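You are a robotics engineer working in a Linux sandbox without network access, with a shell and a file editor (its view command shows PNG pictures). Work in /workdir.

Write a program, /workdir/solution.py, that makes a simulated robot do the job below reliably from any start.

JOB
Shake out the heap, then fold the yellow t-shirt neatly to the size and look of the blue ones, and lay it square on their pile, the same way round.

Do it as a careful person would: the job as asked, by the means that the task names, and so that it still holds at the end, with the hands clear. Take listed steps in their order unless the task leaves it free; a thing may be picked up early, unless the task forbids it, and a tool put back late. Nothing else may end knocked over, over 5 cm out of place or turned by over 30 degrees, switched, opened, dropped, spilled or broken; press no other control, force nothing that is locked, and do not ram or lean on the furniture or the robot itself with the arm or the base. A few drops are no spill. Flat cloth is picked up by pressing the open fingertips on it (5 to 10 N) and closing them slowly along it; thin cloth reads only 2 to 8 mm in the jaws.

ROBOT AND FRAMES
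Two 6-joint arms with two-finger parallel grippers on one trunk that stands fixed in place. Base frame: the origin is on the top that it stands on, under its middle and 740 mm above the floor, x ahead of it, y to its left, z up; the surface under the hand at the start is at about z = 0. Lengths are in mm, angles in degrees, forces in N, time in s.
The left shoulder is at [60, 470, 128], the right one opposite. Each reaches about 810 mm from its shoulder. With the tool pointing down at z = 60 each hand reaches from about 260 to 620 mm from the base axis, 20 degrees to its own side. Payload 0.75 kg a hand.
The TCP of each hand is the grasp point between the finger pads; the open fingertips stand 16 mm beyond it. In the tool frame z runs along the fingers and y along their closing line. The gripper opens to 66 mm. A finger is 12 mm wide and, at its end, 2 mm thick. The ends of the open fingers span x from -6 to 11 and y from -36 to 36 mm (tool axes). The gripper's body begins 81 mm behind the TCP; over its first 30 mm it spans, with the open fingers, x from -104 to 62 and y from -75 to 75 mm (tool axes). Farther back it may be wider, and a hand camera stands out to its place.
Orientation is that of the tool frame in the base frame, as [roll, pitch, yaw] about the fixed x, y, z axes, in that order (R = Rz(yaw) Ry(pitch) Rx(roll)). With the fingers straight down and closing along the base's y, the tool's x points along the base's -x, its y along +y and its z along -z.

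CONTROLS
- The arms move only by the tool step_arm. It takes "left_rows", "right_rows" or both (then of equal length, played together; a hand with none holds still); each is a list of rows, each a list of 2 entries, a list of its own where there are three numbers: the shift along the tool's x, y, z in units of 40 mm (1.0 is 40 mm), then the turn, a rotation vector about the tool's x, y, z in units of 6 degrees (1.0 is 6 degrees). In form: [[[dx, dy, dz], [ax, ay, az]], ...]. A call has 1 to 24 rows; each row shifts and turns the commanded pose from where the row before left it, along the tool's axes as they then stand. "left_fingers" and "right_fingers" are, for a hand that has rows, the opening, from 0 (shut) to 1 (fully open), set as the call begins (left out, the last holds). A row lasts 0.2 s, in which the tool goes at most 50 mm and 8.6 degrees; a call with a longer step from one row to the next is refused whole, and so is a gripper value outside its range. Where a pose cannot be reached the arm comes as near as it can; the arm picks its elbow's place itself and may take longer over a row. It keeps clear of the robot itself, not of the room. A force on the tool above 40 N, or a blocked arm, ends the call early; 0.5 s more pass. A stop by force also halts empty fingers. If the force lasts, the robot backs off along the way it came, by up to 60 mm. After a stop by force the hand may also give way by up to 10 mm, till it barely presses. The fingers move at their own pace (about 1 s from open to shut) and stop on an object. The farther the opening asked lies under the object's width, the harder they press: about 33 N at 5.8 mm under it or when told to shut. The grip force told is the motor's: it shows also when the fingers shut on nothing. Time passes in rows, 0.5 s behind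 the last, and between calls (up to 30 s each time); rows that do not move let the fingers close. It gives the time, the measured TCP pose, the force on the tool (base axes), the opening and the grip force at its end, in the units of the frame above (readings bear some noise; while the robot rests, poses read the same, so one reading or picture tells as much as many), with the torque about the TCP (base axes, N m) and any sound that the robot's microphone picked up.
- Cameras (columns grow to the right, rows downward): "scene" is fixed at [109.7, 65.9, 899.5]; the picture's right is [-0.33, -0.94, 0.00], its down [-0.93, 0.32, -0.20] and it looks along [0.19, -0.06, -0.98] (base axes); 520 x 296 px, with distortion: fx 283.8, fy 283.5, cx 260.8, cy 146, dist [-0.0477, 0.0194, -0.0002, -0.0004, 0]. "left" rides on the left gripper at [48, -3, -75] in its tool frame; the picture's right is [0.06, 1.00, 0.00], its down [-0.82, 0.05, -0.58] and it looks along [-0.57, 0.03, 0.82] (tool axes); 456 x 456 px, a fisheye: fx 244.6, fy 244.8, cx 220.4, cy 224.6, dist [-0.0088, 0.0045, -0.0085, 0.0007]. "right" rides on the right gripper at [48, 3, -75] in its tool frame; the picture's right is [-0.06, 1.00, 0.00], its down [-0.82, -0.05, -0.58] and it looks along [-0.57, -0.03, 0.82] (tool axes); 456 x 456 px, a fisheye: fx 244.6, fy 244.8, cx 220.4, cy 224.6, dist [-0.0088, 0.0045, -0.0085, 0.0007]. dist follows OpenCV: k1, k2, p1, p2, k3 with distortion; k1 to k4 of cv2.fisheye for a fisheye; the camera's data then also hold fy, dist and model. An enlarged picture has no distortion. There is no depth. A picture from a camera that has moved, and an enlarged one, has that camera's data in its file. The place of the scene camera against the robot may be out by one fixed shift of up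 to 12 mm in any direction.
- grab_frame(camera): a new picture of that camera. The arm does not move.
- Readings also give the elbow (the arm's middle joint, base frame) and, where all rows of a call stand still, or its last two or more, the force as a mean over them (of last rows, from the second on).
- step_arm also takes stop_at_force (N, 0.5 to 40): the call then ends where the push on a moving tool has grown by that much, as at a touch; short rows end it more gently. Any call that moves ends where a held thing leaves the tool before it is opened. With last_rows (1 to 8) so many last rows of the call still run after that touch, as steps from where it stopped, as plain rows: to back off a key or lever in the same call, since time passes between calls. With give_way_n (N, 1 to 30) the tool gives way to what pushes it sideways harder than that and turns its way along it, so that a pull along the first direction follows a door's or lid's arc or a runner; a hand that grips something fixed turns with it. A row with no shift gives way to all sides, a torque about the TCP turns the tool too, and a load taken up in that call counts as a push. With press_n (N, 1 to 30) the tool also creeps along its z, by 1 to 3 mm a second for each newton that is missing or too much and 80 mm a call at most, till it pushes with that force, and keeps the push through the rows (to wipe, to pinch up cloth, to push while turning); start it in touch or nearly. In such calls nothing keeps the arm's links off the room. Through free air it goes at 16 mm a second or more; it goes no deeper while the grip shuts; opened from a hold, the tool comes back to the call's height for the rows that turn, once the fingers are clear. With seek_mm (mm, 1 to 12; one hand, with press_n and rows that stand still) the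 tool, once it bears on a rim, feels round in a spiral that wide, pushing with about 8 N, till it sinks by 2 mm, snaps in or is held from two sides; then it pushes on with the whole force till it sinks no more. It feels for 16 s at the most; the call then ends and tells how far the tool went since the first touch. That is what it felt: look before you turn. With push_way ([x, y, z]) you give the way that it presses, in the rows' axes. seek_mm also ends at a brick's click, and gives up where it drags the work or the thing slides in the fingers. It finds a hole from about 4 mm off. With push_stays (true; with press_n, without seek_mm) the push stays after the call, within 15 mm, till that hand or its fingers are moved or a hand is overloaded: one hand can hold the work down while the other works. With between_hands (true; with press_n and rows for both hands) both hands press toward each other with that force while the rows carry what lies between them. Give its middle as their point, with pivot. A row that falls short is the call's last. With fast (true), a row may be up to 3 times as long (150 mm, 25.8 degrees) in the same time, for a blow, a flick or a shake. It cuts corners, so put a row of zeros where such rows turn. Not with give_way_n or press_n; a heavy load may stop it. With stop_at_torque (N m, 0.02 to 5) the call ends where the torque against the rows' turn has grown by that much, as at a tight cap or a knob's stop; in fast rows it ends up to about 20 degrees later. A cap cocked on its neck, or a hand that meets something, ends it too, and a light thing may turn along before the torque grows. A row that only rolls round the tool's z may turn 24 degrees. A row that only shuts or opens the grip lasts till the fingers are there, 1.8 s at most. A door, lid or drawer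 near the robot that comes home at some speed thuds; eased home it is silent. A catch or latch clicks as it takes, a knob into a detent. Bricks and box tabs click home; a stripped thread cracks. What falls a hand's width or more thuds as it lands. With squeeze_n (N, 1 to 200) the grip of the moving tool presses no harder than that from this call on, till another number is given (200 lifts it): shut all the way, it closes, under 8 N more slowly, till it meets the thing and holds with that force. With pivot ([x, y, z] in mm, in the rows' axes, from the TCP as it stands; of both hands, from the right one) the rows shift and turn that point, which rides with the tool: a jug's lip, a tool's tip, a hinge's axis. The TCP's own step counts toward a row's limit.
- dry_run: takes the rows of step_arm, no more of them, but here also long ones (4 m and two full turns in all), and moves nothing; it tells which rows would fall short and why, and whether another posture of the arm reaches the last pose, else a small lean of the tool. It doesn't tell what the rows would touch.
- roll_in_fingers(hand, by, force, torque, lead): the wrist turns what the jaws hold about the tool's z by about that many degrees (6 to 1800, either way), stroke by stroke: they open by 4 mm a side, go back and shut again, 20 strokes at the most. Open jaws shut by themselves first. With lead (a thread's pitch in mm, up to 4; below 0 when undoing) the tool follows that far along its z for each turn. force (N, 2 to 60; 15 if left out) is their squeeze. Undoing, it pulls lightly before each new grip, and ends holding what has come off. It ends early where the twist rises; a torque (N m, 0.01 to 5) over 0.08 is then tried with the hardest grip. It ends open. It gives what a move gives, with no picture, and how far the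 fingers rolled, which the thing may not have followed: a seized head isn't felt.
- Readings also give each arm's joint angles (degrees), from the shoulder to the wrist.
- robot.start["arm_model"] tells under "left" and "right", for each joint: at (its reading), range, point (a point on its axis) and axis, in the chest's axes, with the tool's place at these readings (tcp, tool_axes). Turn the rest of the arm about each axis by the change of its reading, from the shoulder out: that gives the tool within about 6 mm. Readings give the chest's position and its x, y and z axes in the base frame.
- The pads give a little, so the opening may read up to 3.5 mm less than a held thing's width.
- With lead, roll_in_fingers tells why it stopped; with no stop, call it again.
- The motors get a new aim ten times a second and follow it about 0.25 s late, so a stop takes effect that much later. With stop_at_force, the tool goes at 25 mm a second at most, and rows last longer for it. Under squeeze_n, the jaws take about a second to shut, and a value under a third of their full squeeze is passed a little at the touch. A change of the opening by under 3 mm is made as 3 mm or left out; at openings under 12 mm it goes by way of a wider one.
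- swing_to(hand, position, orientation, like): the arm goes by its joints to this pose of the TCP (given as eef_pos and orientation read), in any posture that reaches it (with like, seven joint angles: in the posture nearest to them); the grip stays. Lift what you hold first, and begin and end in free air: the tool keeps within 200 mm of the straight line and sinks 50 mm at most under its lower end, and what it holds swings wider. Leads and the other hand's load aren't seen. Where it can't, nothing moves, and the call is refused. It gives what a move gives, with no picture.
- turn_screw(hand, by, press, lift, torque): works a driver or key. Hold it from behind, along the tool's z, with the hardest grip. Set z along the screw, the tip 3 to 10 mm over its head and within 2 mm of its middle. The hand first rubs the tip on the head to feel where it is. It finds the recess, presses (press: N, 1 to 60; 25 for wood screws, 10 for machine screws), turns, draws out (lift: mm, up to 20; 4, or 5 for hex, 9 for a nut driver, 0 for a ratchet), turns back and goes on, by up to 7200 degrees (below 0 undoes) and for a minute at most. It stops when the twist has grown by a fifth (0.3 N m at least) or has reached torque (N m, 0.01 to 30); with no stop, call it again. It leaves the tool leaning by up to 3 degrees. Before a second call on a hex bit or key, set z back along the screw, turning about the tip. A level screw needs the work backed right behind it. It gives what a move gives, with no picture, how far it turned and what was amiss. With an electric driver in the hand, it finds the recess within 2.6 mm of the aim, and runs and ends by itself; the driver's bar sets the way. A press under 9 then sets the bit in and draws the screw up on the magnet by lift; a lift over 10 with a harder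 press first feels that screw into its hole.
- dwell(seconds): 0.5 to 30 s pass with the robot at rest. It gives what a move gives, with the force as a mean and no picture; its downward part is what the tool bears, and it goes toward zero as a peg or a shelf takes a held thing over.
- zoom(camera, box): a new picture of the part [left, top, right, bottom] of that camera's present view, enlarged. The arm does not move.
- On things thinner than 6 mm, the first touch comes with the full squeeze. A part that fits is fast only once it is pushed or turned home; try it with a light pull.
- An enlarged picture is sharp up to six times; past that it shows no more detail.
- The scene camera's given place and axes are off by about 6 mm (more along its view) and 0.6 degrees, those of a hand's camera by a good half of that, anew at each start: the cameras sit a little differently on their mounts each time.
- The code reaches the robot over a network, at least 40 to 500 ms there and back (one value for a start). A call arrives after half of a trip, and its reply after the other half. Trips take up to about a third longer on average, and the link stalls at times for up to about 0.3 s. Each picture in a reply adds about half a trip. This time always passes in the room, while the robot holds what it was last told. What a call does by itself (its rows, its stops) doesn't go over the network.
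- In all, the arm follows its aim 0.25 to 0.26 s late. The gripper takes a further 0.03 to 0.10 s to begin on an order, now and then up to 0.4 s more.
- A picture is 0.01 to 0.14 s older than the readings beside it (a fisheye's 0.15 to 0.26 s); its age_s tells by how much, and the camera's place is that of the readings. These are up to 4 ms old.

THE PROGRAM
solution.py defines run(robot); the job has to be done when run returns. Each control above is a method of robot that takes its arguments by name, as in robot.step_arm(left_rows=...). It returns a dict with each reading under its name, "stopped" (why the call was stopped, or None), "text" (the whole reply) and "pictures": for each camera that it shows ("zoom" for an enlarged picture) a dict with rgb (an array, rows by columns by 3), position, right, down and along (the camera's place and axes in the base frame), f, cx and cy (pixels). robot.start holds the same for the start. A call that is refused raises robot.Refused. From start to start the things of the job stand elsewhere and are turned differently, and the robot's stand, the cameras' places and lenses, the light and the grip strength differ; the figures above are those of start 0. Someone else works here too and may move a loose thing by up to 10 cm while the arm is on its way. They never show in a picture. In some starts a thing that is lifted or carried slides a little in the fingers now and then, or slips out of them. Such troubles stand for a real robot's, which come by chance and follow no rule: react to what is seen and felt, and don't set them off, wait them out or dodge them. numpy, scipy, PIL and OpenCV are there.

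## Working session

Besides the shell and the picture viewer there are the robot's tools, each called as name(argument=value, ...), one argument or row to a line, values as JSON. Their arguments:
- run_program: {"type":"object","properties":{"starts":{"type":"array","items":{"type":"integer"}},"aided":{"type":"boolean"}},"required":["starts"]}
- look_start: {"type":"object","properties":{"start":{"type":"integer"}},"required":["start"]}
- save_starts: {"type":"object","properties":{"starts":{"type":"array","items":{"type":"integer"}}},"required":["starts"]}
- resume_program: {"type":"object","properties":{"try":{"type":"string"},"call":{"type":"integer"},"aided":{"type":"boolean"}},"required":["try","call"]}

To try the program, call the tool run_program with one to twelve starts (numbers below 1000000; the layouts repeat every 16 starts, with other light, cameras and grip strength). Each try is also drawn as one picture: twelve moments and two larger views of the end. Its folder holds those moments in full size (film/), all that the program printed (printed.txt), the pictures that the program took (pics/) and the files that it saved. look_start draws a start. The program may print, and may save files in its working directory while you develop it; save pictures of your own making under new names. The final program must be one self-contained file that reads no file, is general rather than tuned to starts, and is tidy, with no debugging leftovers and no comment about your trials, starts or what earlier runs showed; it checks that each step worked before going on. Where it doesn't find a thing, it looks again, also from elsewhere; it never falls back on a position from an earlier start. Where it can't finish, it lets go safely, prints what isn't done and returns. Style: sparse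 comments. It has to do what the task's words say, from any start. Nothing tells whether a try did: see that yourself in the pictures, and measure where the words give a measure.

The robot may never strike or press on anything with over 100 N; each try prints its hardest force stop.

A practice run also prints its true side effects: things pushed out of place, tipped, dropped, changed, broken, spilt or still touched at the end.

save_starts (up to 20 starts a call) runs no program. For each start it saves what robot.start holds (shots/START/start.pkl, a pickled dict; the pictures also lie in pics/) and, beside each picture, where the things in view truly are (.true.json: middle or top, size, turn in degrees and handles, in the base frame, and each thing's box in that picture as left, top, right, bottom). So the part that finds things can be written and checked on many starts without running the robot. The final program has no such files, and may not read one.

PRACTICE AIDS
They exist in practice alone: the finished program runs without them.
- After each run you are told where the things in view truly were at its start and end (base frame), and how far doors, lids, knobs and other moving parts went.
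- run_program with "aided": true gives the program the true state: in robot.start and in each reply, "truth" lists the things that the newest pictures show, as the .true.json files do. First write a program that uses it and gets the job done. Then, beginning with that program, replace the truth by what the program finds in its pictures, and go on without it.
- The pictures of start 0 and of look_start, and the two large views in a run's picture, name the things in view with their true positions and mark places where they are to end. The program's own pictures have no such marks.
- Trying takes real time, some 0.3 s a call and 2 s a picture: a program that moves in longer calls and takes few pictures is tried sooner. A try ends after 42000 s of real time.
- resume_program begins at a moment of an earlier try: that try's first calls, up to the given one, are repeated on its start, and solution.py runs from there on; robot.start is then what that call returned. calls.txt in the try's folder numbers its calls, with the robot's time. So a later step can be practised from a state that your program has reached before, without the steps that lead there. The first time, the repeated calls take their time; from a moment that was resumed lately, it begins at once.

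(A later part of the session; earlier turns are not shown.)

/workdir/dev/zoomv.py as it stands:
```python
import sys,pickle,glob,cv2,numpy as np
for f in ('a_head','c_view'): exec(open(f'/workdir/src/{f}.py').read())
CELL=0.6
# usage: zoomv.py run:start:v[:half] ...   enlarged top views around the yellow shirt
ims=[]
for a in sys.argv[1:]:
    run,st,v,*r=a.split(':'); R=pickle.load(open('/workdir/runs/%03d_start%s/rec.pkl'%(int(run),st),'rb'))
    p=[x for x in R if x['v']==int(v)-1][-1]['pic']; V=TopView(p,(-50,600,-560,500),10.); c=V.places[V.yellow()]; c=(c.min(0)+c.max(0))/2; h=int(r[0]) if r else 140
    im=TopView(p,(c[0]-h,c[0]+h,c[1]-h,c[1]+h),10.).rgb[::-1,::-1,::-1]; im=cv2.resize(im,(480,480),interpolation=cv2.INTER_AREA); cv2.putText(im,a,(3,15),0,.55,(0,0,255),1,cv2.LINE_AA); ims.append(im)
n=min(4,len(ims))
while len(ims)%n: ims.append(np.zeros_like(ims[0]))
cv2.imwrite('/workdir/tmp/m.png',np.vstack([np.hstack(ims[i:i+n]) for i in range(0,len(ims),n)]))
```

```bash
cd /workdir; cat src/f_fold.py src/g_stack.py
```

```text
# ---------------------------------------------------------------- folding

# The strip's width at two depths. It tapers, so that its sides overlap at the hem and one grip takes both.
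STRIP_WIDTHS = ((70, 188.0), (400, 145.0))
COLLAR_LINE = 194.0


class Folder(Opener):
    """Folds the face-down shirt into a packet."""

    def fold_far_side(self):
        """Turn the far sleeve and side onto the back; gives the strip's outline and where its sides overlap."""
        arms, lie = self.arms, self.open_out()
        out, down = lie.across * lie.far, lie.down
        line = []
        for (depth, width), share in zip(STRIP_WIDTHS, (0.4, 1.0)):
            middle = lie.place((0, depth))
            lack = np.clip(width / 2 - distance(middle, self.edge_along(middle, -out)), -18, 18)
            line.append(middle + out * (width / 2 + share * lack))
        normal = along(heading(line[1] - line[0]) + 90)

        cuff, sleeve = 0.79 * down - 0.61 * out, 0.61 * down + 0.79 * out
        tip = self.inside(lie.place(SLEEVE_TIP * (lie.far, 1)), 0)
        grips = {"left": ridge("left", self.edge_along(tip - 22 * sleeve + 20 * cuff, -cuff) + 16 * cuff, heading(sleeve)),
                 "right": scoop("right", self.edge_along(lie.place((lie.far * 100, 416)), out), -out, heading(-out) - 90,
                                -8 * out)}
        self.pinch(grips)

        ways = {}
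        for hand, slack in (("left", 20), ("right", 13)):
            start, held = arms.tip(hand)[:2], grips[hand].place + grips[hand].sweep
            across = 2 * (held - line[0]) @ normal - slack
            ways[hand] = [(*start + (held - normal * across - start) * k, 16 + 0.425 * across * z)
                          for k, z in ((0.1, 0.5), (0.35, 1), (0.62, 1), (0.87, 0.52), (1, 0))]
        arms.move(ways, {"left": arms.yaw["left"] - 104, "right": arms.yaw["right"]}, pace=36,
                  leans={"left": (0, 0), "right": 8 * out})
        self.release({"left": -25 * (0.79 * down + 0.61 * out), "right": -28 * out}, 0.35)
        arms.park()
        body = lie.parts()[0]
        return clip_polygon(body, (body - line[0]) @ normal), 0.7 * lack

    def fold_hem(self, outline, seam):
        """Draw the strip into the right hand's reach and turn its hem up to the collar."""
        arms = self.arms
        self.look()
        strip = Band(self.complete([outline]), np.array([0.0, -1.0]))
        log("strip", round(strip.length()), [round(strip.width(t)) for t in (70, 220, 400)], round(strip.bulge(), 1), round(seam), view=self.scene); self.robot.tell()
        if strip.length() < 415 or strip.bulge() > 14 or any(abs(strip.width(d) - w) > 19 for d, w in STRIP_WIDTHS):
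            raise Setback("the sides are not folded neatly")

        down = strip.way
        aside = along(heading(down) + 90) * (seam - 8 * (self.misses == 1))
        edge = self.edge_along(strip.middle(390) + aside, down)
        if self.pile.gap(edge) < 40:
            raise Setback("the hem lies too near the pile")
        self.pinch({"right": scoop("right", edge, -down, heading(down) - 90, -14 * down, 0.8, 4.2)}, 0.8, height=3)
        start = arms.tip("right")[:2]
        top = np.array([max(start[0], 275), start[1] + 62 - max(strip.middle(16)[1] - COLLAR_LINE, 20)])
        arms.move({"right": [(*start + (top - start) * k, z) for k, z in ((0.2, 60), (0.5, 120), (1, 175))]}, pace=30)
        self.check_hold(["right"])

        points = self.look()
        chest = Band(points[points @ down < np.min(points @ down) + 220], down).middle(70)
        down = unit(top - aside - chest)
        target = self.edge_along(chest, -down) + 28 * down + aside
        log("dragged", target.round(), round(heading(down)), view=self.scene, marks=[target])
        arms.move({"right": [(*top + (target - top) * k, z)
                             for k, z in ((0.3, 170), (0.55, 145), (0.8, 93), (0.95, 48), (1, 22))]},
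                  {"right": arms.yaw["right"] + wrap(heading(down) - heading(strip.way))}, leans=UPRIGHT, pace=30)
        self.release({"right": -30 * down}, 0.4)
        arms.park()

    def packet(self):
        packet = Band(self.look(), np.array([0.0, -1.0]))
        log("half", round(packet.length()), [round(packet.width(t)) for t in (70, packet.length() - 40)], round(packet.bulge(), 1), round(heading(packet.way)), view=self.scene); self.robot.tell()
        if abs(packet.length() - 226) > 20 or not 150 < packet.width(packet.length() - 40) < 200:
            raise Setback("the hem is not folded up neatly")
        return packet


# ---------------------------------------------------------------- stacking

SPLAY = 27.0


def room_fault(pile):
    """How far the pile is from leaving room for the open shirt."""
    outline = pile.place(PILE_OUTLINE)
    excess = (outline[:, 1].max() + 190, 2 * (outline[:, 0].max() - 480),
              2 * (118 - np.linalg.norm(outline - SHOULDER["right"][:2], axis=1).min()))
    return np.linalg.norm(np.maximum(excess, 0)) / 32


def reach_fault(pile, corners):
    """How far the pile is from where both hands reach over it, clear of the mast and of the packet's corners."""
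    far, near = pile.place((90, 60)), pile.place((-110, 60))
    excess = (distance(far, SHOULDER["left"]) - 668, distance(near, SHOULDER["left"]) - 665,
              145 - (near + 98 * pile.side)[0], 1.3 * (PILE_WIDTH / 2 + 54 - pile.locate(corners)[:, 1].min()),
              pile.middle[0] - 335, 2 * (abs(pile.angle - 5) - 15))
    return np.linalg.norm(np.maximum(excess, 0)) / 24


def place_fault(pile, home):
    return np.linalg.norm([*pile.middle - home.middle, 2.2 * wrap(pile.angle - home.angle)]) / 27


def best_push(pile, fault):
    """The way, length and turn of the push along an arc that leaves the least fault."""
    starts = {way: pile.place(-(reach + RUN_UP) * along(way)) for way, reach in PUSH_REACH.items()}
    pushes = [(way, length, length * bend) for way, start in starts.items()
              if 165 < distance(start, SHOULDER["right"]) < 660 and np.linalg.norm(start) > 130
              for length in range(12, 330, 6) for bend in np.linspace(-0.22, 0.22, 17)]
    if not pushes:
        raise Setback("the pile is out of reach")
    return min(pushes, key=lambda push: fault(pile.pushed(*push)) + push[1] / 500 + abs(push[2]) / 500)


class Stacker(Folder):
    """Slides the pile to where both hands reach it, lays the packet on it and slides it back."""

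    home = None

    def find_pile(self, covered=False):
        def fit(view):
            if covered:
                pile = fit_pile(view, view.blue() | view.yellow(), PILE_HEIGHT + 22, self.pile.angle + np.r_[-40, 0, 40])
            else:
                pile = fit_pile(view, view.blue(), PILE_HEIGHT, range(0, 360, 45))
            log("pile", pile.middle.round(), round(pile.angle), round(pile.fit, 3), round(pile.share_seen, 2), self.robot.blues(), view=view, marks=[pile.place(PILE_OUTLINE)])
            return pile

        pile = fit(self.scene_view(PILE_AREA, 34.0))
        for place in ((370, -380), (400, -250)):
            if pile.fit < 0.8 or pile.share_seen < 0.6:
                pile = fit(self.wide_view("right", place, PILE_AREA, 34.0))
        if pile.fit < 0.7:
            raise Setback("the pile of blue shirts is not in sight")
        self.pile = pile
        return pile

    def push_pile(self, pile, way, length, turn):
        """Slide the pile along an arc with the right hand's open fingertips against its lowest shirt."""
        arms = self.arms
        touch = np.radians(turn) / length * 86 ** 2 * along(way - 90) - PUSH_REACH[way] * along(way)
        track = [pile.pushed(way, length * k, turn * k).place(touch) for k in np.linspace(0, 1, 7)]
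        first, last = along(pile.angle + way), along(pile.angle + way + turn)
        start = track[0] - RUN_UP * first
        yaw = free_yaw("right", track[3], heading(-first - last)) - turn / 2
        log("push", way, length, round(turn))
        arms.move({"right": [(*start, 140), (*start, 100)]}, {"right": yaw}, 1.0, leans={"right": first * 28})
        self.check_pile(pile)
        arms.move({"right": [(*start, 8)]}, pace=16, rest=1)
        arms.move({"right": [(*place, 6) for place in (track[0] - 25 * first, *track[1:])]}, {"right": yaw + turn},
                  leans={"right": last * 28}, pace=17)
        arms.move({"right": [(*track[-1] - 18 * last, 10), (*track[-1] - 34 * last, 140)]})
        arms.park()

    def check_pile(self, pile):
        view = self.scene_view(PILE_AREA, 34.0)
        if has_moved(ndimage.binary_dilation(pile.silhouette(view, PILE_HEIGHT), iterations=7), view.blue()):
            raise Miss("the pile has been moved")

    def shift_pile(self, fault, covered=False):
        """Push the pile until its fault is small; gives its pose."""
        for _ in range(6):
            pile = self.find_pile(covered)
            if fault(pile) < 1:
                return pile
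            first = self.home is None
            self.home = self.home or pile
            try:
                self.push_pile(pile, *best_push(pile, fault))
            except Setback as trouble:
                print("Pushing again:", trouble); log("SETBACK", trouble)
                if first and isinstance(trouble, Miss):
                    self.home = None
                self.let_go()
        raise Setback("the pile cannot be slid into place")

    def return_pile(self, covered):
        if self.home:
            self.shift_pile(lambda pile: place_fault(pile, self.home), covered)

    def stack(self):
        """Turn the packet face up onto the pile."""
        packet = self.packet()
        corners = packet.sides(packet.length() - 20) + 20 * packet.way
        pile = self.shift_pile(lambda p: reach_fault(p, corners))
        self.carry(self.packet(), pile)

    def carry(self, packet, pile):
        """Lift the packet by the corners of its fold, set its collar on the pile and lay it forward."""
        arms, down, length = self.arms, packet.way, packet.length()
        middle, half = packet.middle(length - 40), packet.width(length - 40) / 2 - 21
        first = heading(-down)
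        last = first + wrap(pile.angle - first)

        def splay(angle, tilt=0.0):
            return {h: along(angle - 90 * sign) * SPLAY - down * tilt for h, sign in SIDES.items()}

        def both(stations):
            return {h: [(*place + along(angle + 90) * sign * half, z) for place, angle, z in stations]
                    for h, sign in SIDES.items()}

        edges = {h: self.edge_along(way[0][:2], down) for h, way in both([(middle, first, 0)]).items()}
        self.pinch({h: scoop(h, edges[h], -down, first - 90, splay(first, 12)[h], 0.7, 4.3) for h in HANDS}, 0.7, height=8)
        snap(self, HANDS, "fold")
        held, hang = np.mean([arms.tip(h)[:2] for h in HANDS], axis=0), length - 22
        high, end = PILE_HEIGHT + hang + 26, np.array([length / 2 - 21, 0])
        arms.move(both([(held - down * k, first, z) for k, z in ((5, 60), (25, 0.7 * hang), (55, high))]),
                  leans=splay(first), pace=36)
        start, above = held - down * 55, pile.place(end - (hang + 2, 0))
        arms.move(both([(start + (above - start) * k, first + (last - first) * k, high) for k in np.linspace(0.2, 1, 5)]),
                  dict.fromkeys(HANDS, last - 90), leans=splay(last), pace=36, rest=3)
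        self.check_hold(HANDS)
        self.check_pile(pile); self.robot.tell()
        arms.move(both([(pile.place(end - (hang * k, 0)), last, PILE_HEIGHT + 8 + hang * z)
                        for k, z in ((0.98, 0.97), (0.79, 0.92), (0.56, 0.78), (0.29, 0.52), (0.07, 0.2), (0, 0.03))]),
                  pace=26)
        self.release(dict.fromkeys(HANDS, 26 * pile.ahead), 0.45)
        arms.move({h: [arms.tip(h, True) + (-40, 90 * sign, 60)] for h, sign in SIDES.items()})
        arms.park()
```

```bash
cd /workdir; cat src/h_job.py; cat dev/x16.py; cat dev/build.sh; ls dev
```

```text
# ---------------------------------------------------------------- the job

ROUNDS = 10
ROUND_TIME = 250.0
PACKET_TOP = PILE_HEIGHT + 18
# The bounds of a shirt that lies square on the pile, as the scene camera sees them.
NEAT_BOUNDS = np.array([(-113, -94), (122, 94)])


def flaws(points, printed, pile):
    """How the shirt on the pile departs from a neat one, each as a share of what is allowed."""
    shirt, local = Band(points, pile.ahead), pile.locate(points)
    low, high = local.min(0), local.max(0)
    errors = np.array([low, high]) - NEAT_BOUNDS
    offsets = np.arange(-50, 51, 2) + (low[1] + high[1]) / 2
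    back = np.array([[local[np.abs(local[:, 1] - offset - side) < 4, 0].min(initial=0) for offset in offsets]
                     for side in (-50, -16, 16, 50)])
    neckline = back[1] + back[2] - back[0] - back[3]
    return {"its edges are off the pile's": np.abs(errors).max() / 20,
            "its size is off": np.abs(errors[1] - errors[0]).max() / 21,
            "it is not square": (1 - len(points) * CELL ** 2 / np.prod(high - low)) / 0.22,
            "it lies askew": abs(wrap(heading(shirt.way) - pile.angle)) / 7,
            "something sticks out": shirt.bulge() / 11,
            "its collar is off the middle": abs(offsets[neckline.argmax()] - offsets.mean()) / 19,
            "its front does not show": distance(printed.mean(0), pile.place((12, 0))) / 28 if len(printed) > 40 else 9}


class Job(Stacker):
    def inspect(self):
        """The worst flaw of the shirt on the pile, or None where it lies neatly."""
        points = self.look(PACKET_TOP, PILE_AREA)
        found = flaws(points, self.scene.places[self.scene.red() & self.cloth], self.pile)
        log("laid", np.round(list(found.values()), 2), self.robot.blues(), view=self.scene, marks=[self.pile.place(PILE_OUTLINE)]); self.robot.tell()
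        return max(found, key=found.get) if max(found.values()) > 1 else None

    def clear_pile(self):
        """Draw the shirt away where it lies on the pile or in the way of pushing it."""
        for _ in range(3):
            points = self.look(PACKET_TOP)[::7]
            gaps = np.array([self.pile.gap(point) for point in points])
            if gaps.min() > (75 if room_fault(self.pile) > 1 else -20):
                return
            if gaps.min() < -50:
                self.trail(min(points[gaps < -40], key=lambda p: distance(p, SHOULDER["left"])), PILE_HEIGHT, 20)
            else:
                self.look()
                self.trail(self.protrusion())
            self.let_go()

    def attempt(self):
        if self.pile:
            self.clear_pile()
        self.shift_pile(room_fault)
        outline, seam = self.persist(self.fold_far_side)
        self.persist(lambda: self.fold_hem(outline, seam))
        self.persist(self.stack)
        return self.inspect()

    def do(self):
        """Gives what is left undone, or None."""
        for _ in range(ROUNDS):
            stacked = False
            try:
                self.arms.park()
                flaw = self.attempt()
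                stacked, undone = True, flaw and f"the shirt lies on the pile, but {flaw}"
            except Setback as trouble:
                undone = f"the shirt is not folded and stacked: {trouble}"
                self.let_go()
            if not undone or self.arms.clock() > TIME_LIMIT - ROUND_TIME:
                break
            print("Starting over, as", undone); log("SETBACK", undone[26:])
        try:
            self.return_pile(stacked)
        except Setback as trouble:
            print("Not done: the pile is not back in its place:", trouble)
            self.let_go()
        return undone
TIME_LIMIT=320.0; ROUND_TIME=30.0
def run(robot):
    undone=Job(Spy(robot)).do(); log("END",undone); print("END",undone)
#!/bin/bash
cd /workdir; cat src/a_head.py dev/devlog.py src/[b-y]_*.py dev/xc.py dev/$1.py > solution.py
build.sh
cam.py
devlog.py
e1.py
e2.py
e3.py
e4.py
e5.py
e6.py
e7.py
ends.py
flaw.py
lib0.py
mock.py
off.py
reg.py
rv.py
sheet.py
show.py
story.py
sv.py
t1.py
vs.py
x1.py
x10.py
x11.py
x12.py
x13.py
x14.py
x15.py
x16.py
x17.py
x2.py
x3.py
x4.py
x5.py
x6.py
x7.py
x8.py
x9.py
xc.py
zall.py
zat.py
zoomv.py
```

```bash
cd /workdir; cat dev/devlog.py dev/xc.py dev/story.py dev/zall.py dev/ends.py; ls runs | tail -30; ls runs/036_start47 | head -30; cat runs/036_start47/printed.txt | cut -c1-260 | tail -50
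```

```text
import os,time,pickle
_LOG=open('log.txt','a'); _N=[0]; _REC=[]
START=int(os.getcwd().split('start')[-1])
def log(*a,view=None,marks=()):
    if view is not None:
        _N[0]+=1; im=view.rgb[...,::-1].copy(); im[~view.seen]//=3; k=2 if im.shape[0]<200 else 1
        im=cv2.resize(im,None,fx=k,fy=k)
        for m in marks:
            q=((np.atleast_2d(m)[:,:2]-view.origin)/CELL*k)[:,::-1].round().astype(int)
            if len(q)==1: cv2.circle(im,tuple(q[0].tolist()),3,(255,0,0),-1)
            else: cv2.polylines(im,[q],True,(255,0,0),1)
        cv2.imwrite(f'v{_N[0]:02d}_{a[0]}.png',im[::-1,::-1]); a=(f'<v{_N[0]:02d}>',)+a
    _LOG.write(' '.join(str(x) for x in a)+'\n'); _LOG.flush()
class Spy:
    def __init__(s,robot):
        s.robot=robot; s.start=robot.start; s.Refused=robot.Refused; s.n=0; s.truth=robot.start.get('truth'); s.t0=time.time(); s.last=dict(robot.start)
    def __getattr__(s,name):
        f=getattr(s.robot,name)
        def call(**k):
            t=time.time(); r=f(**k); s.n+=1
            if r.get('truth'): s.truth=r['truth']
            if name=='step_arm':
                s.last=r; hs=[h for h in HANDS if h+'_rows' in k]
                o=f"  [{s.n} t={r['time_s']} +{time.time()-t:.0f}] {len(k[hs[0]+'_rows'])}r {'P' if 'press_n' in k else ''}{'F' if k.get('fast') else ''}"
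                for h in hs: o+=f" {h[0].upper()}{np.round(r[h+'_eef_pos']).astype(int)} F{np.round(r[h+'_force']).astype(int)} w{r[h+'_grip_width']} g{r.get(h+'_grip_force')}"
                log(o, r['stopped'] or '')
            elif r.get('pictures'):
                _REC.append(dict(n=s.n,name=name,k=k,pic=next(iter(r['pictures'].values())),truth=r.get('truth'),v=_N[0],read={a:b for a,b in s.last.items() if 'eef' in a or 'orient' in a}))
                pickle.dump(_REC,open('rec.pkl','wb'))
            return r
        return call
    def blues(s): return [(np.round(t['centre']).tolist(),t['yaw']-90) for t in s.truth or [] if 'blue' in t['name']]
    def yellow(s):
        return next((t for t in s.truth or [] if 'yellow' in t['name']),None)
    def tell(s):
        t=s.yellow()
        if t: log('    truth',{k:np.array(t[k]).astype(int if k!='lies_open' else float).tolist() for k in ('own_corners','neck','lies_open','top_z','corners') if k in t})
def snap(H,hands,tag):
    for h in hands:
        p=H.robot.grab_frame(camera=h)['pictures'][h]; _N[0]+=1; cv2.imwrite(f'v{_N[0]:02d}_grip_{tag}.png',p['rgb'][100:400,70:370,::-1])
MOCK='mock' in os.getcwd()
def begin(robot,offsets):
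    H=Job(Spy(robot))
    for h,o in zip(HANDS,offsets): H.arms.offset[h]=np.array(o,float)
    return H
import sys,glob,re
# usage: story.py run [starts]  one line per decision
run=int(sys.argv[1]); want=sys.argv[2].split(',') if len(sys.argv)>2 else None
for d in sorted(glob.glob('/workdir/runs/%03d_*'%run),key=lambda d:int(d.split('start')[-1])):
    s=d.split('start')[-1]
    if want and s not in want: continue
    t=0; out=[]; L=open(d+'/log.txt').read().split('\n'); last=''
    for l in L:
        m=re.search(r't=([\d.]+)',l)
        if l.startswith('  [') and m:
            t=float(m.group(1)); w=re.findall(r'w([\d.]+) g',l)
            if ' 5r P' in last and ' 5r P' not in l: out.append('w'+'/'.join(w))
            last=l
            tail=re.sub(r'.*g[\d.]+ ?','',l).strip()
            if tail: out.append('STOP:'+tail[:40])
        elif '> lie' in l:
            m=re.match(r'<v(\d+)> lie \[(.*)\] ([\d.]+) (\w+) (\w+)',l); v=m.group(2).replace('.','').split()
            out.append(f"\n   v{m.group(1)} t{t:.0f} fit{m.group(3)} {'F' if m.group(4)=='True' else '-'}{'U' if m.group(5)=='True' else '-'} ({','.join(v)})")
        elif '> rope' in l: out.append('rope'+l.split()[-1])
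        elif '> lay ' in l: out.append('lay'+l.split()[-1])
        elif l.startswith('SETBACK'): out.append('!'+l[8:50])
        elif re.search('> (strip|half|laid)',l): out.append(f'\n   t{t:.0f} '+l[:75])
        elif l.startswith('push'): out.append(l)
    print('==',s,'end t',t,' '.join(out))
import subprocess,glob,re,sys
# usage: zall.py run tag index half
args=[]
for d in sorted(glob.glob('/workdir/runs/%03d_*'%int(sys.argv[1])),key=lambda d:int(d.split('start')[-1])):
    s=d.split('start')[-1]; fs=sorted(glob.glob(d+'/v*_%s.png'%sys.argv[2]),key=lambda f:int(re.search(r'v(\d+)_',f).group(1)))
    for f in eval('fs[%s]'%sys.argv[3]): args.append(f"{sys.argv[1]}:{s}:{int(re.search(r'v(\d+)_',f).group(1))}:{sys.argv[4]}")
subprocess.run(['python3','/workdir/dev/zoomv.py']+args)
import pickle,numpy as np,sys,glob
for f in ('a_head',): exec(open(f'/workdir/src/{f}.py').read())
for d in sorted(glob.glob('/workdir/runs/%03d_*'%int(sys.argv[1])),key=lambda d:int(d.split('start')[-1])):
    R=pickle.load(open(d+'/rec.pkl','rb')); T=R[-1]['truth']
    if not T: continue
    Y=[t for t in T if 'yellow' in t['name']]; B=sorted([t for t in T if 'blue' in t['name']],key=lambda t:-t['centre'][2])
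    if not Y or not B or Y[0]['centre'][2]<40: continue
    Y=Y[0]; B=B[0]; M=np.array([along(B['yaw']-90),along(B['yaw'])]); loc=lambda p:(np.array(p)[...,:2]-B['centre'][:2])@M.T
    C=loc(Y['corners']); C=C[np.argsort((np.degrees(np.arctan2(C[:,1],C[:,0])))%360)]
    print(d.split('start')[-1].rjust(3),'ctr',loc(Y['centre']).round().astype(int),'neck',loc(Y['neck']).round().astype(int),'FL,BL,BR,FR',C.round().astype(int).tolist(),'top',Y['top_z'],Y['centre'][2],Y['lies_open'],'hem',loc(Y['own_corners'])[:2].round().astype(int).tolist(),'slv',loc(Y['own_corners'])[2:].round().astype(int).tolist())
033_start3
033_start4
033_start5
033_start6
033_start7
034_start0
034_start1
034_start10
034_start20
034_start21
034_start4
034_start5
035_start0
035_start1
035_start10
035_start21
035_start4
035_start5
036_start33
036_start35
036_start37
036_start38
036_start40
036_start41
036_start42
036_start43
036_start44
036_start45
036_start46
036_start47
calls.txt
film
film.png
log.txt
pics
printed.txt
rec.pkl
solution.py
v01_pile.png
v02_pile.png
v03_lie.png
v04_sight.png
v05_rope.png
v06_sight.png
v07_lie.png
v08_lay.png
v09_sight.png
v10_sight.png
v11_lie.png
v12_lay.png
v13_sight.png
v14_sight.png
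v15_lie.png
v16_sight.png
v17_sight.png
v18_strip.png
v19_sight.png
v20_dragged.png
v21_half.png
v22_pile.png
Gripping again: the left hand has not got all the cloth
Gripping again: the left hand has not got all the cloth
Pushing again: right hand out of reach, approached as far as the arm can
END None
```

View /workdir/runs/036_start47/film.png

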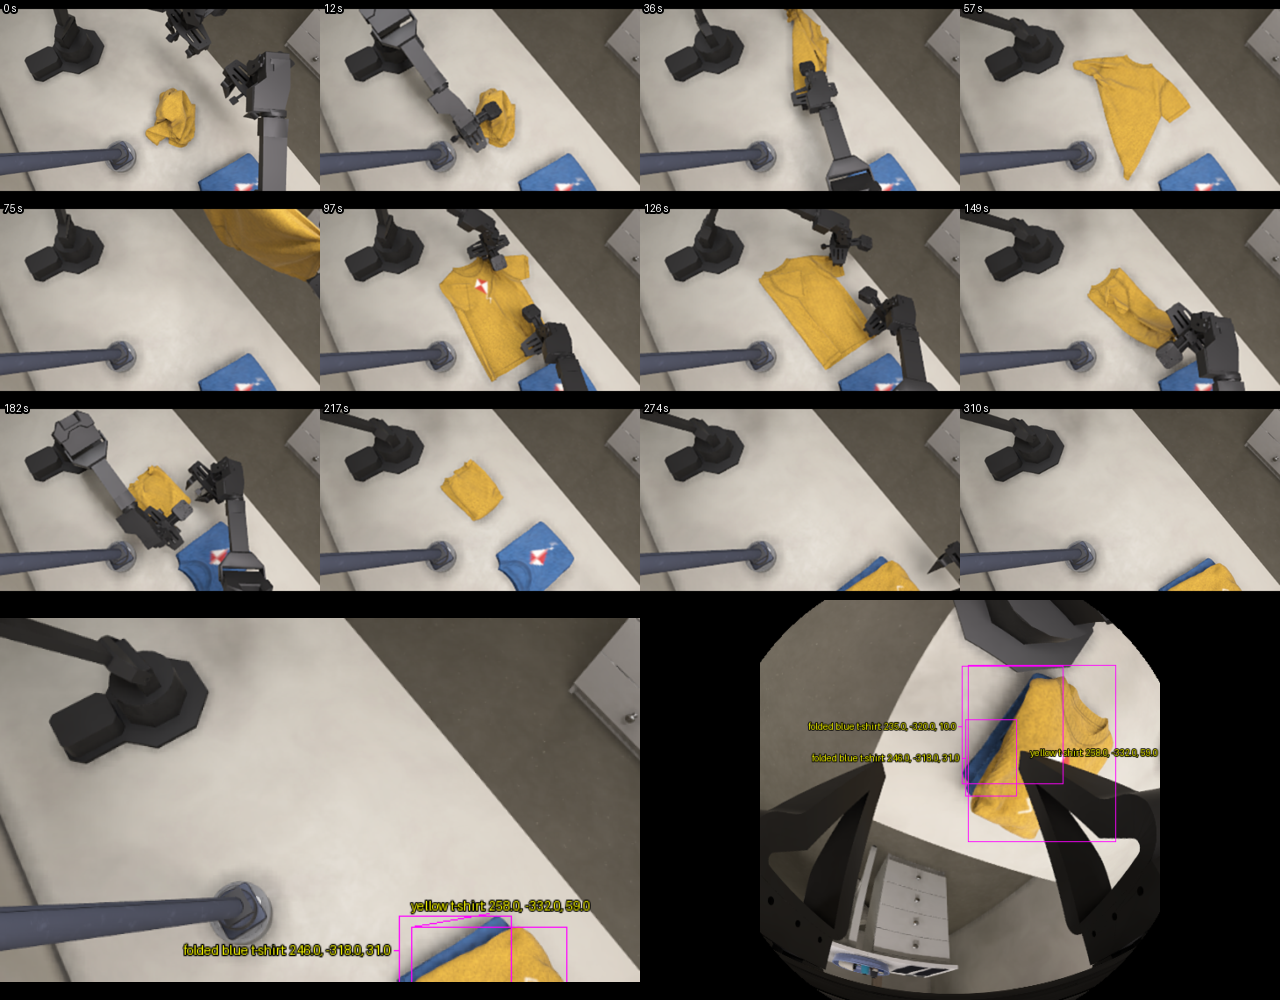

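```bash
cd /workdir; for s in 33 35 37 38 40 41 42 43 44 45 46 47; do echo "== $s"; grep -E "> pile|^push|> laid|SETBACK.*(pile|reach|force)" runs/036_start$s/log.txt | cut -c1-170; done
```

```text
== 33
<v01> pile [0 0] 0 0.0 0.0 [([339.0, -425.0, 31.0], -9.0), ([330.0, -422.0, 10.0], -11.0)]
<v02> pile [ 352. -413.] -5 0.761 0.98 [([339.0, -425.0, 31.0], -9.0), ([330.0, -422.0, 10.0], -11.0)]
<v03> pile [ 329. -429.] -17 0.754 0.93 [([339.0, -425.0, 31.0], -9.0), ([330.0, -422.0, 10.0], -11.0)]
<v20> pile [0 0] 0 0.0 0.0 [([339.0, -425.0, 31.0], -9.0), ([330.0, -422.0, 10.0], -11.0)]
<v21> pile [ 354. -429.] -7 0.838 0.95 [([339.0, -425.0, 31.0], -9.0), ([330.0, -422.0, 10.0], -11.0)]
<v49> pile [0 0] 0 0.0 0.0 [([339.0, -425.0, 31.0], -9.0), ([330.0, -422.0, 10.0], -11.0)]
<v50> pile [ 356. -427.] -7 0.814 0.96 [([339.0, -425.0, 31.0], -9.0), ([330.0, -422.0, 10.0], -11.0)]
push 90 240 26
<v51> pile [ 294. -185.] 22 0.97 1.0 [([295.0, -173.0, 31.0], 23.0), ([286.0, -179.0, 10.0], 21.0)]
<v57> laid [0.85 0.46 0.82 0.65 0.17 0.21 0.25] [([295.0, -173.0, 31.0], 23.0), ([286.0, -179.0, 10.0], 21.0)]
<v58> pile [ 302. -177.] 19 0.896 1.0 [([295.0, -173.0, 31.0], 23.0), ([286.0, -179.0, 10.0], 21.0)]
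push 270 252 -21
<v59> pile [0 0] 0 0.0 0.0 [([328.0, -418.0, 31.0], 2.0), ([315.0, -422.0, 10.0], 2.0)]
<v60> pile [ 345. -420.] -3 0.775 0.95 [([328.0, -418.0, 31.0], 2.0), ([315.0, -422.0, 10.0], 2.0)]
<v61> pile [ 334. -420.] -11 0.792 0.95 [([328.0, -418.0, 31.0], 2.0), ([315.0, -422.0, 10.0], 2.0)]
== 35
<v01> pile [0 0] 0 0.0 0.0 [([325.0, -299.0, 31.0], 21.0), ([317.0, -307.0, 10.0], 18.0)]
<v02> pile [ 321. -321.] 23 0.905 0.98 [([325.0, -299.0, 31.0], 21.0), ([317.0, -307.0, 10.0], 18.0)]
<v22> pile [0 0] 0 0.0 0.0 [([325.0, -299.0, 31.0], 21.0), ([317.0, -307.0, 10.0], 18.0)]
<v23> pile [ 329. -310.] 23 0.941 0.99 [([325.0, -299.0, 31.0], 21.0), ([317.0, -307.0, 10.0], 18.0)]
push 90 114 -9
<v24> pile [ 303. -198.] 10 0.865 0.59 [([298.0, -198.0, 31.0], 11.0), ([287.0, -210.0, 10.0], 8.0)]
<v25> pile [ 304. -202.] 12 0.905 0.97 [([298.0, -198.0, 31.0], 11.0), ([287.0, -210.0, 10.0], 8.0)]
<v30> pile [ 303. -198.] 10 0.865 0.59 [([298.0, -198.0, 31.0], 11.0), ([287.0, -210.0, 10.0], 8.0)]
<v31> pile [ 303. -201.] 11 0.947 0.97 [([298.0, -198.0, 31.0], 11.0), ([287.0, -210.0, 10.0], 8.0)]
<v37> laid [1.43 2.11 2.16 2.53 0.27 1.05 9.  ] [([298.0, -198.0, 31.0], 11.0), ([287.0, -210.0, 10.0], 8.0)]
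<v39> pile [ 303. -198.] 10 0.866 0.59 [([298.0, -198.0, 31.0], 11.0), ([287.0, -210.0, 10.0], 8.0)]
<v40> pile [ 303. -201.] 11 0.947 0.97 [([298.0, -198.0, 31.0], 11.0), ([287.0, -210.0, 10.0], 8.0)]
push 270 84 -7
<v41> pile [0 0] 0 0.0 0.0 [([311.0, -300.0, 31.0], 5.0), ([298.0, -308.0, 10.0], 4.0)]
<v42> pile [ 308. -303.] 6 0.964 0.97 [([311.0, -300.0, 31.0], 5.0), ([298.0, -308.0, 10.0], 4.0)]
<v48> pile [0 0] 0 0.0 0.0 [([311.0, -300.0, 31.0], 5.0), ([298.0, -308.0, 10.0], 4.0)]
<v49> pile [ 299. -306.] 6 0.97 0.94 [([311.0, -300.0, 31.0], 5.0), ([298.0, -308.0, 10.0], 4.0)]
push 270 18 4
<v50> pile [0 0] 0 0.0 0.0 [([316.0, -331.0, 31.0], 16.0), ([306.0, -340.0, 10.0], 15.0)]
<v51> pile [ 306. -338.] 18 0.957 0.97 [([316.0, -331.0, 31.0], 16.0), ([306.0, -340.0, 10.0], 15.0)]
push 90 18 4
<v52> pile [0 0] 0 0.0 0.0 [([315.0, -328.0, 31.0], 17.0), ([305.0, -337.0, 10.0], 16.0)]
<v53> pile [ 305. -335.] 18 0.956 0.96 [([315.0, -328.0, 31.0], 17.0), ([305.0, -337.0, 10.0], 16.0)]
push 90 12 3
<v54> pile [0 0] 0 0.0 0.0 [([315.0, -328.0, 31.0], 17.0), ([305.0, -337.0, 10.0], 16.0)]
<v55> pile [ 305. -335.] 18 0.957 0.96 [([315.0, -328.0, 31.0], 17.0), ([305.0, -337.0, 10.0], 16.0)]
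push 90 12 3
<v56> pile [0 0] 0 0.0 0.0 [([315.0, -328.0, 31.0], 17.0), ([305.0, -337.0, 10.0], 16.0)]
<v57> pile [ 305. -335.] 18 0.956 0.97 [([315.0, -328.0, 31.0], 17.0), ([305.0, -337.0, 10.0], 16.0)]
push 90 12 3
<v58> pile [0 0] 0 0.0 0.0 [([315.0, -328.0, 31.0], 17.0), ([305.0, -337.0, 10.0], 16.0)]
<v59> pile [ 305. -335.] 18 0.954 0.96 [([315.0, -328.0, 31.0], 17.0), ([305.0, -337.0, 10.0], 16.0)]
push 90 12 3
== 37
<v01> pile [ 337. -353.] -4 0.964 1.0 [([330.0, -344.0, 31.0], -5.0), ([320.0, -343.0, 10.0], -7.0)]
<v21> pile [ 337. -352.] -5 0.964 1.0 [([330.0, -344.0, 31.0], -5.0), ([320.0, -343.0, 10.0], -7.0)]
push 90 162 22
<v22> pile [ 315. -187.] 19 0.967 1.0 [([310.0, -180.0, 31.0], 18.0), ([300.0, -187.0, 10.0], 16.0)]
<v28> laid [1.03 1.23 0.83 1.02 0.78 0.84 0.74] [([310.0, -180.0, 31.0], 18.0), ([300.0, -187.0, 10.0], 16.0)]
<v30> pile [ 316. -187.] 20 0.968 1.0 [([310.0, -180.0, 31.0], 19.0), ([300.0, -187.0, 10.0], 16.0)]
push 270 96 -18
<v31> pile [ 336. -284.] 7 0.964 1.0 [([328.0, -276.0, 31.0], 7.0), ([316.0, -283.0, 10.0], 4.0)]
<v37> pile [ 336. -284.] 7 0.964 1.0 [([328.0, -276.0, 31.0], 7.0), ([316.0, -283.0, 10.0], 4.0)]
push 270 66 -11
<v38> pile [ 336. -360.] -1 0.966 1.0 [([329.0, -351.0, 31.0], -1.0), ([319.0, -353.0, 10.0], -3.0)]
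== 38
<v01> pile [ 305. -346.] -26 0.878 0.79 [([305.0, -332.0, 31.0], -24.0), ([296.0, -337.0, 10.0], -26.0)]
<v25> pile [ 307. -346.] -26 0.876 0.78 [([305.0, -332.0, 31.0], -24.0), ([296.0, -337.0, 10.0], -26.0)]
push 90 174 38
<v26> pile [ 317. -174.] 11 0.955 1.0 [([314.0, -162.0, 31.0], 12.0), ([303.0, -174.0, 10.0], 9.0)]
<v31> pile [ 318. -174.] 11 0.957 1.0 [([314.0, -162.0, 31.0], 12.0), ([303.0, -174.0, 10.0], 9.0)]
<v37> laid [0.96 1.28 0.55 0.17 0.2  0.32 0.66] [([314.0, -162.0, 31.0], 12.0), ([303.0, -174.0, 10.0], 9.0)]
<v38> pile [ 322. -175.] 9 0.892 0.99 [([314.0, -162.0, 31.0], 12.0), ([303.0, -174.0, 10.0], 9.0)]
push 270 174 -33
<v39> pile [ 296. -359.] -22 0.867 0.76 [([294.0, -344.0, 31.0], -19.0), ([285.0, -344.0, 10.0], -21.0)]
== 40
<v01> pile [ 265. -298.] 33 0.962 1.0 [([268.0, -294.0, 31.0], 33.0), ([263.0, -299.0, 10.0], 30.0)]
<v29> pile [ 264. -298.] 33 0.961 1.0 [([268.0, -294.0, 31.0], 33.0), ([263.0, -299.0, 10.0], 30.0)]
push 90 162 -36
<v30> pile [ 219. -130.] 0 0.966 1.0 [([228.0, -131.0, 31.0], 0.0), ([218.0, -132.0, 10.0], -3.0)]
push 270 54 -12
<v31> pile [ 228. -197.] -1 0.968 1.0 [([236.0, -195.0, 31.0], -2.0), ([226.0, -197.0, 10.0], -5.0)]
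push 90 36 -8
SETBACK right hand out of reach, approached as far as the arm can
<v32> pile [ 228. -198.] -2 0.969 1.0 [([236.0, -195.0, 31.0], -2.0), ([226.0, -197.0, 10.0], -5.0)]
<v37> pile [ 239. -210.] 6 0.97 1.0 [([248.0, -208.0, 31.0], 6.0), ([235.0, -216.0, 10.0], 2.0)]
push 270 24 -5
<v38> pile [ 236. -262.] -2 0.966 1.0 [([243.0, -259.0, 31.0], -2.0), ([233.0, -258.0, 10.0], -6.0)]
push 90 24 2
<v39> pile [ 229. -227.] 3 0.969 1.0 [([237.0, -225.0, 31.0], 1.0), ([227.0, -227.0, 10.0], -1.0)]
push 0 18 -2
<v40> pile [ 275. -233.] 4 0.969 1.0 [([282.0, -230.0, 31.0], 4.0), ([270.0, -234.0, 10.0], 2.0)]
push 180 30 -3
<v41> pile [ 245. -239.] 5 0.97 1.0 [([253.0, -237.0, 31.0], 5.0), ([241.0, -242.0, 10.0], 3.0)]
push 0 12 -2
<v42> pile [ 283. -236.] 6 0.97 1.0 [([289.0, -233.0, 31.0], 5.0), ([277.0, -239.0, 10.0], 3.0)]
push 180 36 -5
<v43> pile [ 245. -245.] 7 0.969 1.0 [([252.0, -241.0, 31.0], 7.0), ([240.0, -248.0, 10.0], 5.0)]
push 270 66 15
<v44> pile [ 251. -337.] 5 0.966 1.0 [([257.0, -332.0, 31.0], 5.0), ([245.0, -336.0, 10.0], 3.0)]
push 90 48 11
<v45> pile [ 241. -285.] 17 0.964 1.0 [([247.0, -281.0, 31.0], 17.0), ([237.0, -287.0, 10.0], 15.0)]
push 270 30 7
<v46> pile [ 256. -343.] 10 0.964 1.0 [([262.0, -338.0, 31.0], 10.0), ([251.0, -345.0, 10.0], 8.0)]
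push 90 48 11
<v47> pile [ 240. -290.] 23 0.963 1.0 [([246.0, -288.0, 31.0], 22.0), ([236.0, -289.0, 10.0], 21.0)]
push 270 24 5
<v48> pile [ 256. -338.] 17 0.961 1.0 [([261.0, -335.0, 31.0], 16.0), ([251.0, -338.0, 10.0], 16.0)]
push 90 36 8
== 41
<v01> pile [ 296. -363.] -3 0.951 1.0 [([306.0, -360.0, 31.0], -4.0), ([296.0, -359.0, 10.0], -6.0)]
<v21> pile [ 297. -363.] -3 0.95 1.0 [([306.0, -360.0, 31.0], -4.0), ([296.0, -359.0, 10.0], -6.0)]
push 90 168 14
<v22> pile [ 279. -196.] 12 0.961 1.0 [([288.0, -193.0, 31.0], 12.0), ([277.0, -205.0, 10.0], 9.0)]
<v28> laid [0.79 0.48 0.76 0.21 0.23 0.32 0.64] [([288.0, -193.0, 31.0], 12.0), ([277.0, -205.0, 10.0], 9.0)]
<v29> pile [ 288. -201.] 12 0.874 1.0 [([288.0, -193.0, 31.0], 12.0), ([277.0, -205.0, 10.0], 9.0)]
push 270 162 -18
<v30> pile [ 301. -376.] -1 0.871 1.0 [([301.0, -365.0, 31.0], -1.0), ([290.0, -366.0, 10.0], -2.0)]
== 42
<v01> pile [ 291. -320.] 27 0.953 1.0 [([283.0, -318.0, 31.0], 28.0), ([276.0, -323.0, 10.0], 25.0)]
<v21> pile [ 291. -321.] 27 0.956 1.0 [([283.0, -318.0, 31.0], 28.0), ([276.0, -323.0, 10.0], 25.0)]
push 90 132 -25
<v22> pile [ 255. -179.] -1 0.969 1.0 [([249.0, -179.0, 31.0], 0.0), ([239.0, -180.0, 10.0], -3.0)]
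<v28> laid [0.7  0.58 0.67 0.33 0.51 0.63 0.52] [([249.0, -179.0, 31.0], 0.0), ([239.0, -180.0, 10.0], -3.0)]
<v29> pile [ 266. -186.] 8 0.917 1.0 [([249.0, -179.0, 31.0], 0.0), ([239.0, -180.0, 10.0], -3.0)]
push 270 138 15
<v30> pile [ 302. -340.] 28 0.909 1.0 [([283.0, -334.0, 31.0], 24.0), ([275.0, -338.0, 10.0], 22.0)]
== 43
<v01> pile [ 316. -418.] -11 0.949 1.0 [([316.0, -422.0, 31.0], -11.0), ([306.0, -420.0, 10.0], -14.0)]
<v21> pile [ 317. -419.] -11 0.949 1.0 [([316.0, -422.0, 31.0], -11.0), ([306.0, -420.0, 10.0], -14.0)]
push 90 216 30
<v22> pile [ 297. -193.] 18 0.959 1.0 [([294.0, -197.0, 31.0], 17.0), ([284.0, -207.0, 10.0], 15.0)]
<v28> laid [0.82 0.32 0.9  0.77 0.44 0.84 0.76] [([294.0, -197.0, 31.0], 17.0), ([284.0, -207.0, 10.0], 15.0)]
<v29> pile [ 315. -190.] 27 0.88 1.0 [([294.0, -197.0, 31.0], 17.0), ([284.0, -207.0, 10.0], 15.0)]
push 270 228 -44
<v30> pile [ 309. -418.] -16 0.853 1.0 [([305.0, -415.0, 31.0], -16.0), ([295.0, -413.0, 10.0], -16.0)]
== 44
<v01> pile [ 323. -377.] -18 0.968 1.0 [([323.0, -369.0, 31.0], -18.0), ([313.0, -371.0, 10.0], -21.0)]
<v21> pile [ 322. -376.] -18 0.968 1.0 [([323.0, -369.0, 31.0], -18.0), ([313.0, -371.0, 10.0], -21.0)]
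push 90 186 36
<v22> pile [ 320. -185.] 14 0.971 1.0 [([319.0, -178.0, 31.0], 14.0), ([308.0, -190.0, 10.0], 12.0)]
<v28> laid [0.61 0.27 0.7  0.52 0.17 0.53 0.88] [([319.0, -178.0, 31.0], 14.0), ([308.0, -190.0, 10.0], 12.0)]
<v29> pile [ 327. -193.] 24 0.906 1.0 [([319.0, -178.0, 31.0], 14.0), ([308.0, -190.0, 10.0], 12.0)]
push 270 186 -41
<v30> pile [ 338. -398.] -7 0.904 1.0 [([334.0, -379.0, 31.0], -16.0), ([324.0, -376.0, 10.0], -16.0)]
push 180 24 -5
<v31> pile [ 325. -396.] -8 0.905 1.0 [([321.0, -377.0, 31.0], -17.0), ([312.0, -375.0, 10.0], -17.0)]
push 90 24 -5
SETBACK stopped in row 4 (right hand): the force on the tool passed its limit at 49 N (the readings are from after the stop); the commanded pose is now the measured one
<v32> pile [ 324. -396.] -7 0.905 1.0 [([321.0, -377.0, 31.0], -17.0), ([312.0, -375.0, 10.0], -17.0)]
push 90 24 -5
<v33> pile [ 324. -396.] -7 0.905 1.0 [([321.0, -377.0, 31.0], -17.0), ([312.0, -375.0, 10.0], -17.0)]
push 90 24 -5
<v34> pile [ 324. -396.] -8 0.906 1.0 [([321.0, -377.0, 31.0], -17.0), ([312.0, -375.0, 10.0], -17.0)]
push 90 24 -5
== 45
<v01> pile [ 273. -322.] 2 0.948 1.0 [([273.0, -326.0, 31.0], 3.0), ([261.0, -332.0, 10.0], 0.0)]
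<v21> pile [ 273. -323.] 2 0.948 1.0 [([273.0, -326.0, 31.0], 3.0), ([261.0, -332.0, 10.0], 0.0)]
push 90 132 0
<v22> pile [ 265. -177.] 0 0.954 1.0 [([264.0, -181.0, 31.0], 2.0), ([253.0, -186.0, 10.0], 0.0)]
<v28> laid [1.05 0.5  0.79 0.2  0.36 0.42 0.52] [([264.0, -181.0, 31.0], 2.0), ([253.0, -186.0, 10.0], 0.0)]
SETBACK , but its edges are off the pile's
<v30> pile [ 265. -176.] 2 0.955 1.0 [([264.0, -182.0, 31.0], 2.0), ([253.0, -186.0, 10.0], 0.0)]
push 270 102 0
<v31> pile [ 270. -279.] 2 0.965 1.0 [([269.0, -284.0, 31.0], 2.0), ([256.0, -286.0, 10.0], 1.0)]
<v41> pile [ 269. -280.] 0 0.964 1.0 [([269.0, -284.0, 31.0], 2.0), ([256.0, -286.0, 10.0], 1.0)]
push 270 42 2
<v42> pile [ 270. -331.] 4 0.961 1.0 [([270.0, -336.0, 31.0], 4.0), ([257.0, -339.0, 10.0], 2.0)]
== 46
<v01> pile [ 333. -351.] -3 0.96 1.0 [([325.0, -353.0, 31.0], -2.0), ([315.0, -353.0, 10.0], -5.0)]
<v31> pile [ 332. -350.] -3 0.962 1.0 [([325.0, -353.0, 31.0], -2.0), ([315.0, -353.0, 10.0], -5.0)]
push 90 156 21
<v32> pile [ 311. -203.] 15 0.961 1.0 [([301.0, -206.0, 31.0], 15.0), ([290.0, -218.0, 10.0], 13.0)]
<v38> laid [0.25 0.1  0.86 0.02 0.27 0.21 0.34] [([301.0, -206.0, 31.0], 15.0), ([290.0, -218.0, 10.0], 13.0)]
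<v39> pile [ 320. -201.] 14 0.887 1.0 [([301.0, -206.0, 31.0], 15.0), ([290.0, -218.0, 10.0], 13.0)]
push 270 150 -16
<v40> pile [ 320. -347.] 0 0.893 1.0 [([308.0, -351.0, 31.0], -1.0), ([299.0, -351.0, 10.0], -2.0)]
== 47
<v01> pile [ 263. -307.] -5 0.897 0.48 [([254.0, -301.0, 31.0], -4.0), ([244.0, -301.0, 10.0], -6.0)]
<v02> pile [ 263. -306.] -5 0.978 0.82 [([254.0, -301.0, 31.0], -4.0), ([244.0, -301.0, 10.0], -6.0)]
<v22> pile [ 264. -307.] -5 0.897 0.48 [([254.0, -301.0, 31.0], -4.0), ([244.0, -301.0, 10.0], -6.0)]
<v23> pile [ 263. -308.] -6 0.964 0.83 [([254.0, -301.0, 31.0], -4.0), ([244.0, -301.0, 10.0], -6.0)]
push 90 114 9
<v24> pile [ 265. -180.] 4 0.978 0.97 [([255.0, -177.0, 31.0], 4.0), ([242.0, -182.0, 10.0], 2.0)]
<v29> pile [ 265. -180.] 4 0.978 0.97 [([255.0, -177.0, 31.0], 4.0), ([242.0, -182.0, 10.0], 2.0)]
<v34> pile [ 265. -180.] 4 0.978 0.97 [([255.0, -177.0, 31.0], 4.0), ([242.0, -182.0, 10.0], 2.0)]
<v40> laid [0.96 0.52 0.87 0.4  0.1  0.95 0.62] [([255.0, -177.0, 31.0], 4.0), ([242.0, -182.0, 10.0], 2.0)]
<v41> pile [ 268. -183.] 13 0.906 0.96 [([255.0, -177.0, 31.0], 4.0), ([242.0, -182.0, 10.0], 2.0)]
push 270 126 -21
<v42> pile [ 283. -324.] -2 0.902 0.45 [([264.0, -316.0, 31.0], -2.0), ([254.0, -317.0, 10.0], -4.0)]
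<v43> pile [ 281. -319.] 2 0.913 0.89 [([264.0, -316.0, 31.0], -2.0), ([254.0, -317.0, 10.0], -4.0)]
push 180 24 -5
<v44> pile [ 255. -315.] 3 0.914 0.4 [([237.0, -309.0, 31.0], 4.0), ([229.0, -318.0, 10.0], 0.0)]
<v45> pile [ 255. -312.] 6 0.91 0.79 [([237.0, -309.0, 31.0], 4.0), ([229.0, -318.0, 10.0], 0.0)]
push 90 12 -3
SETBACK right hand out of reach, approached as far as the arm can
<v46> pile [ 242. -283.] 5 0.891 0.53 [([226.0, -279.0, 31.0], 6.0), ([216.0, -290.0, 10.0], 2.0)]
<v47> pile [ 242. -281.] 7 0.911 0.77 [([226.0, -279.0, 31.0], 6.0), ([216.0, -290.0, 10.0], 2.0)]
push 270 30 -7
<v48> pile [ 264. -324.] -3 0.904 0.39 [([246.0, -318.0, 31.0], -1.0), ([235.0, -320.0, 10.0], -4.0)]
<v49> pile [ 263. -322.] 0 0.912 0.82 [([246.0, -318.0, 31.0], -1.0), ([235.0, -320.0, 10.0], -4.0)]
```

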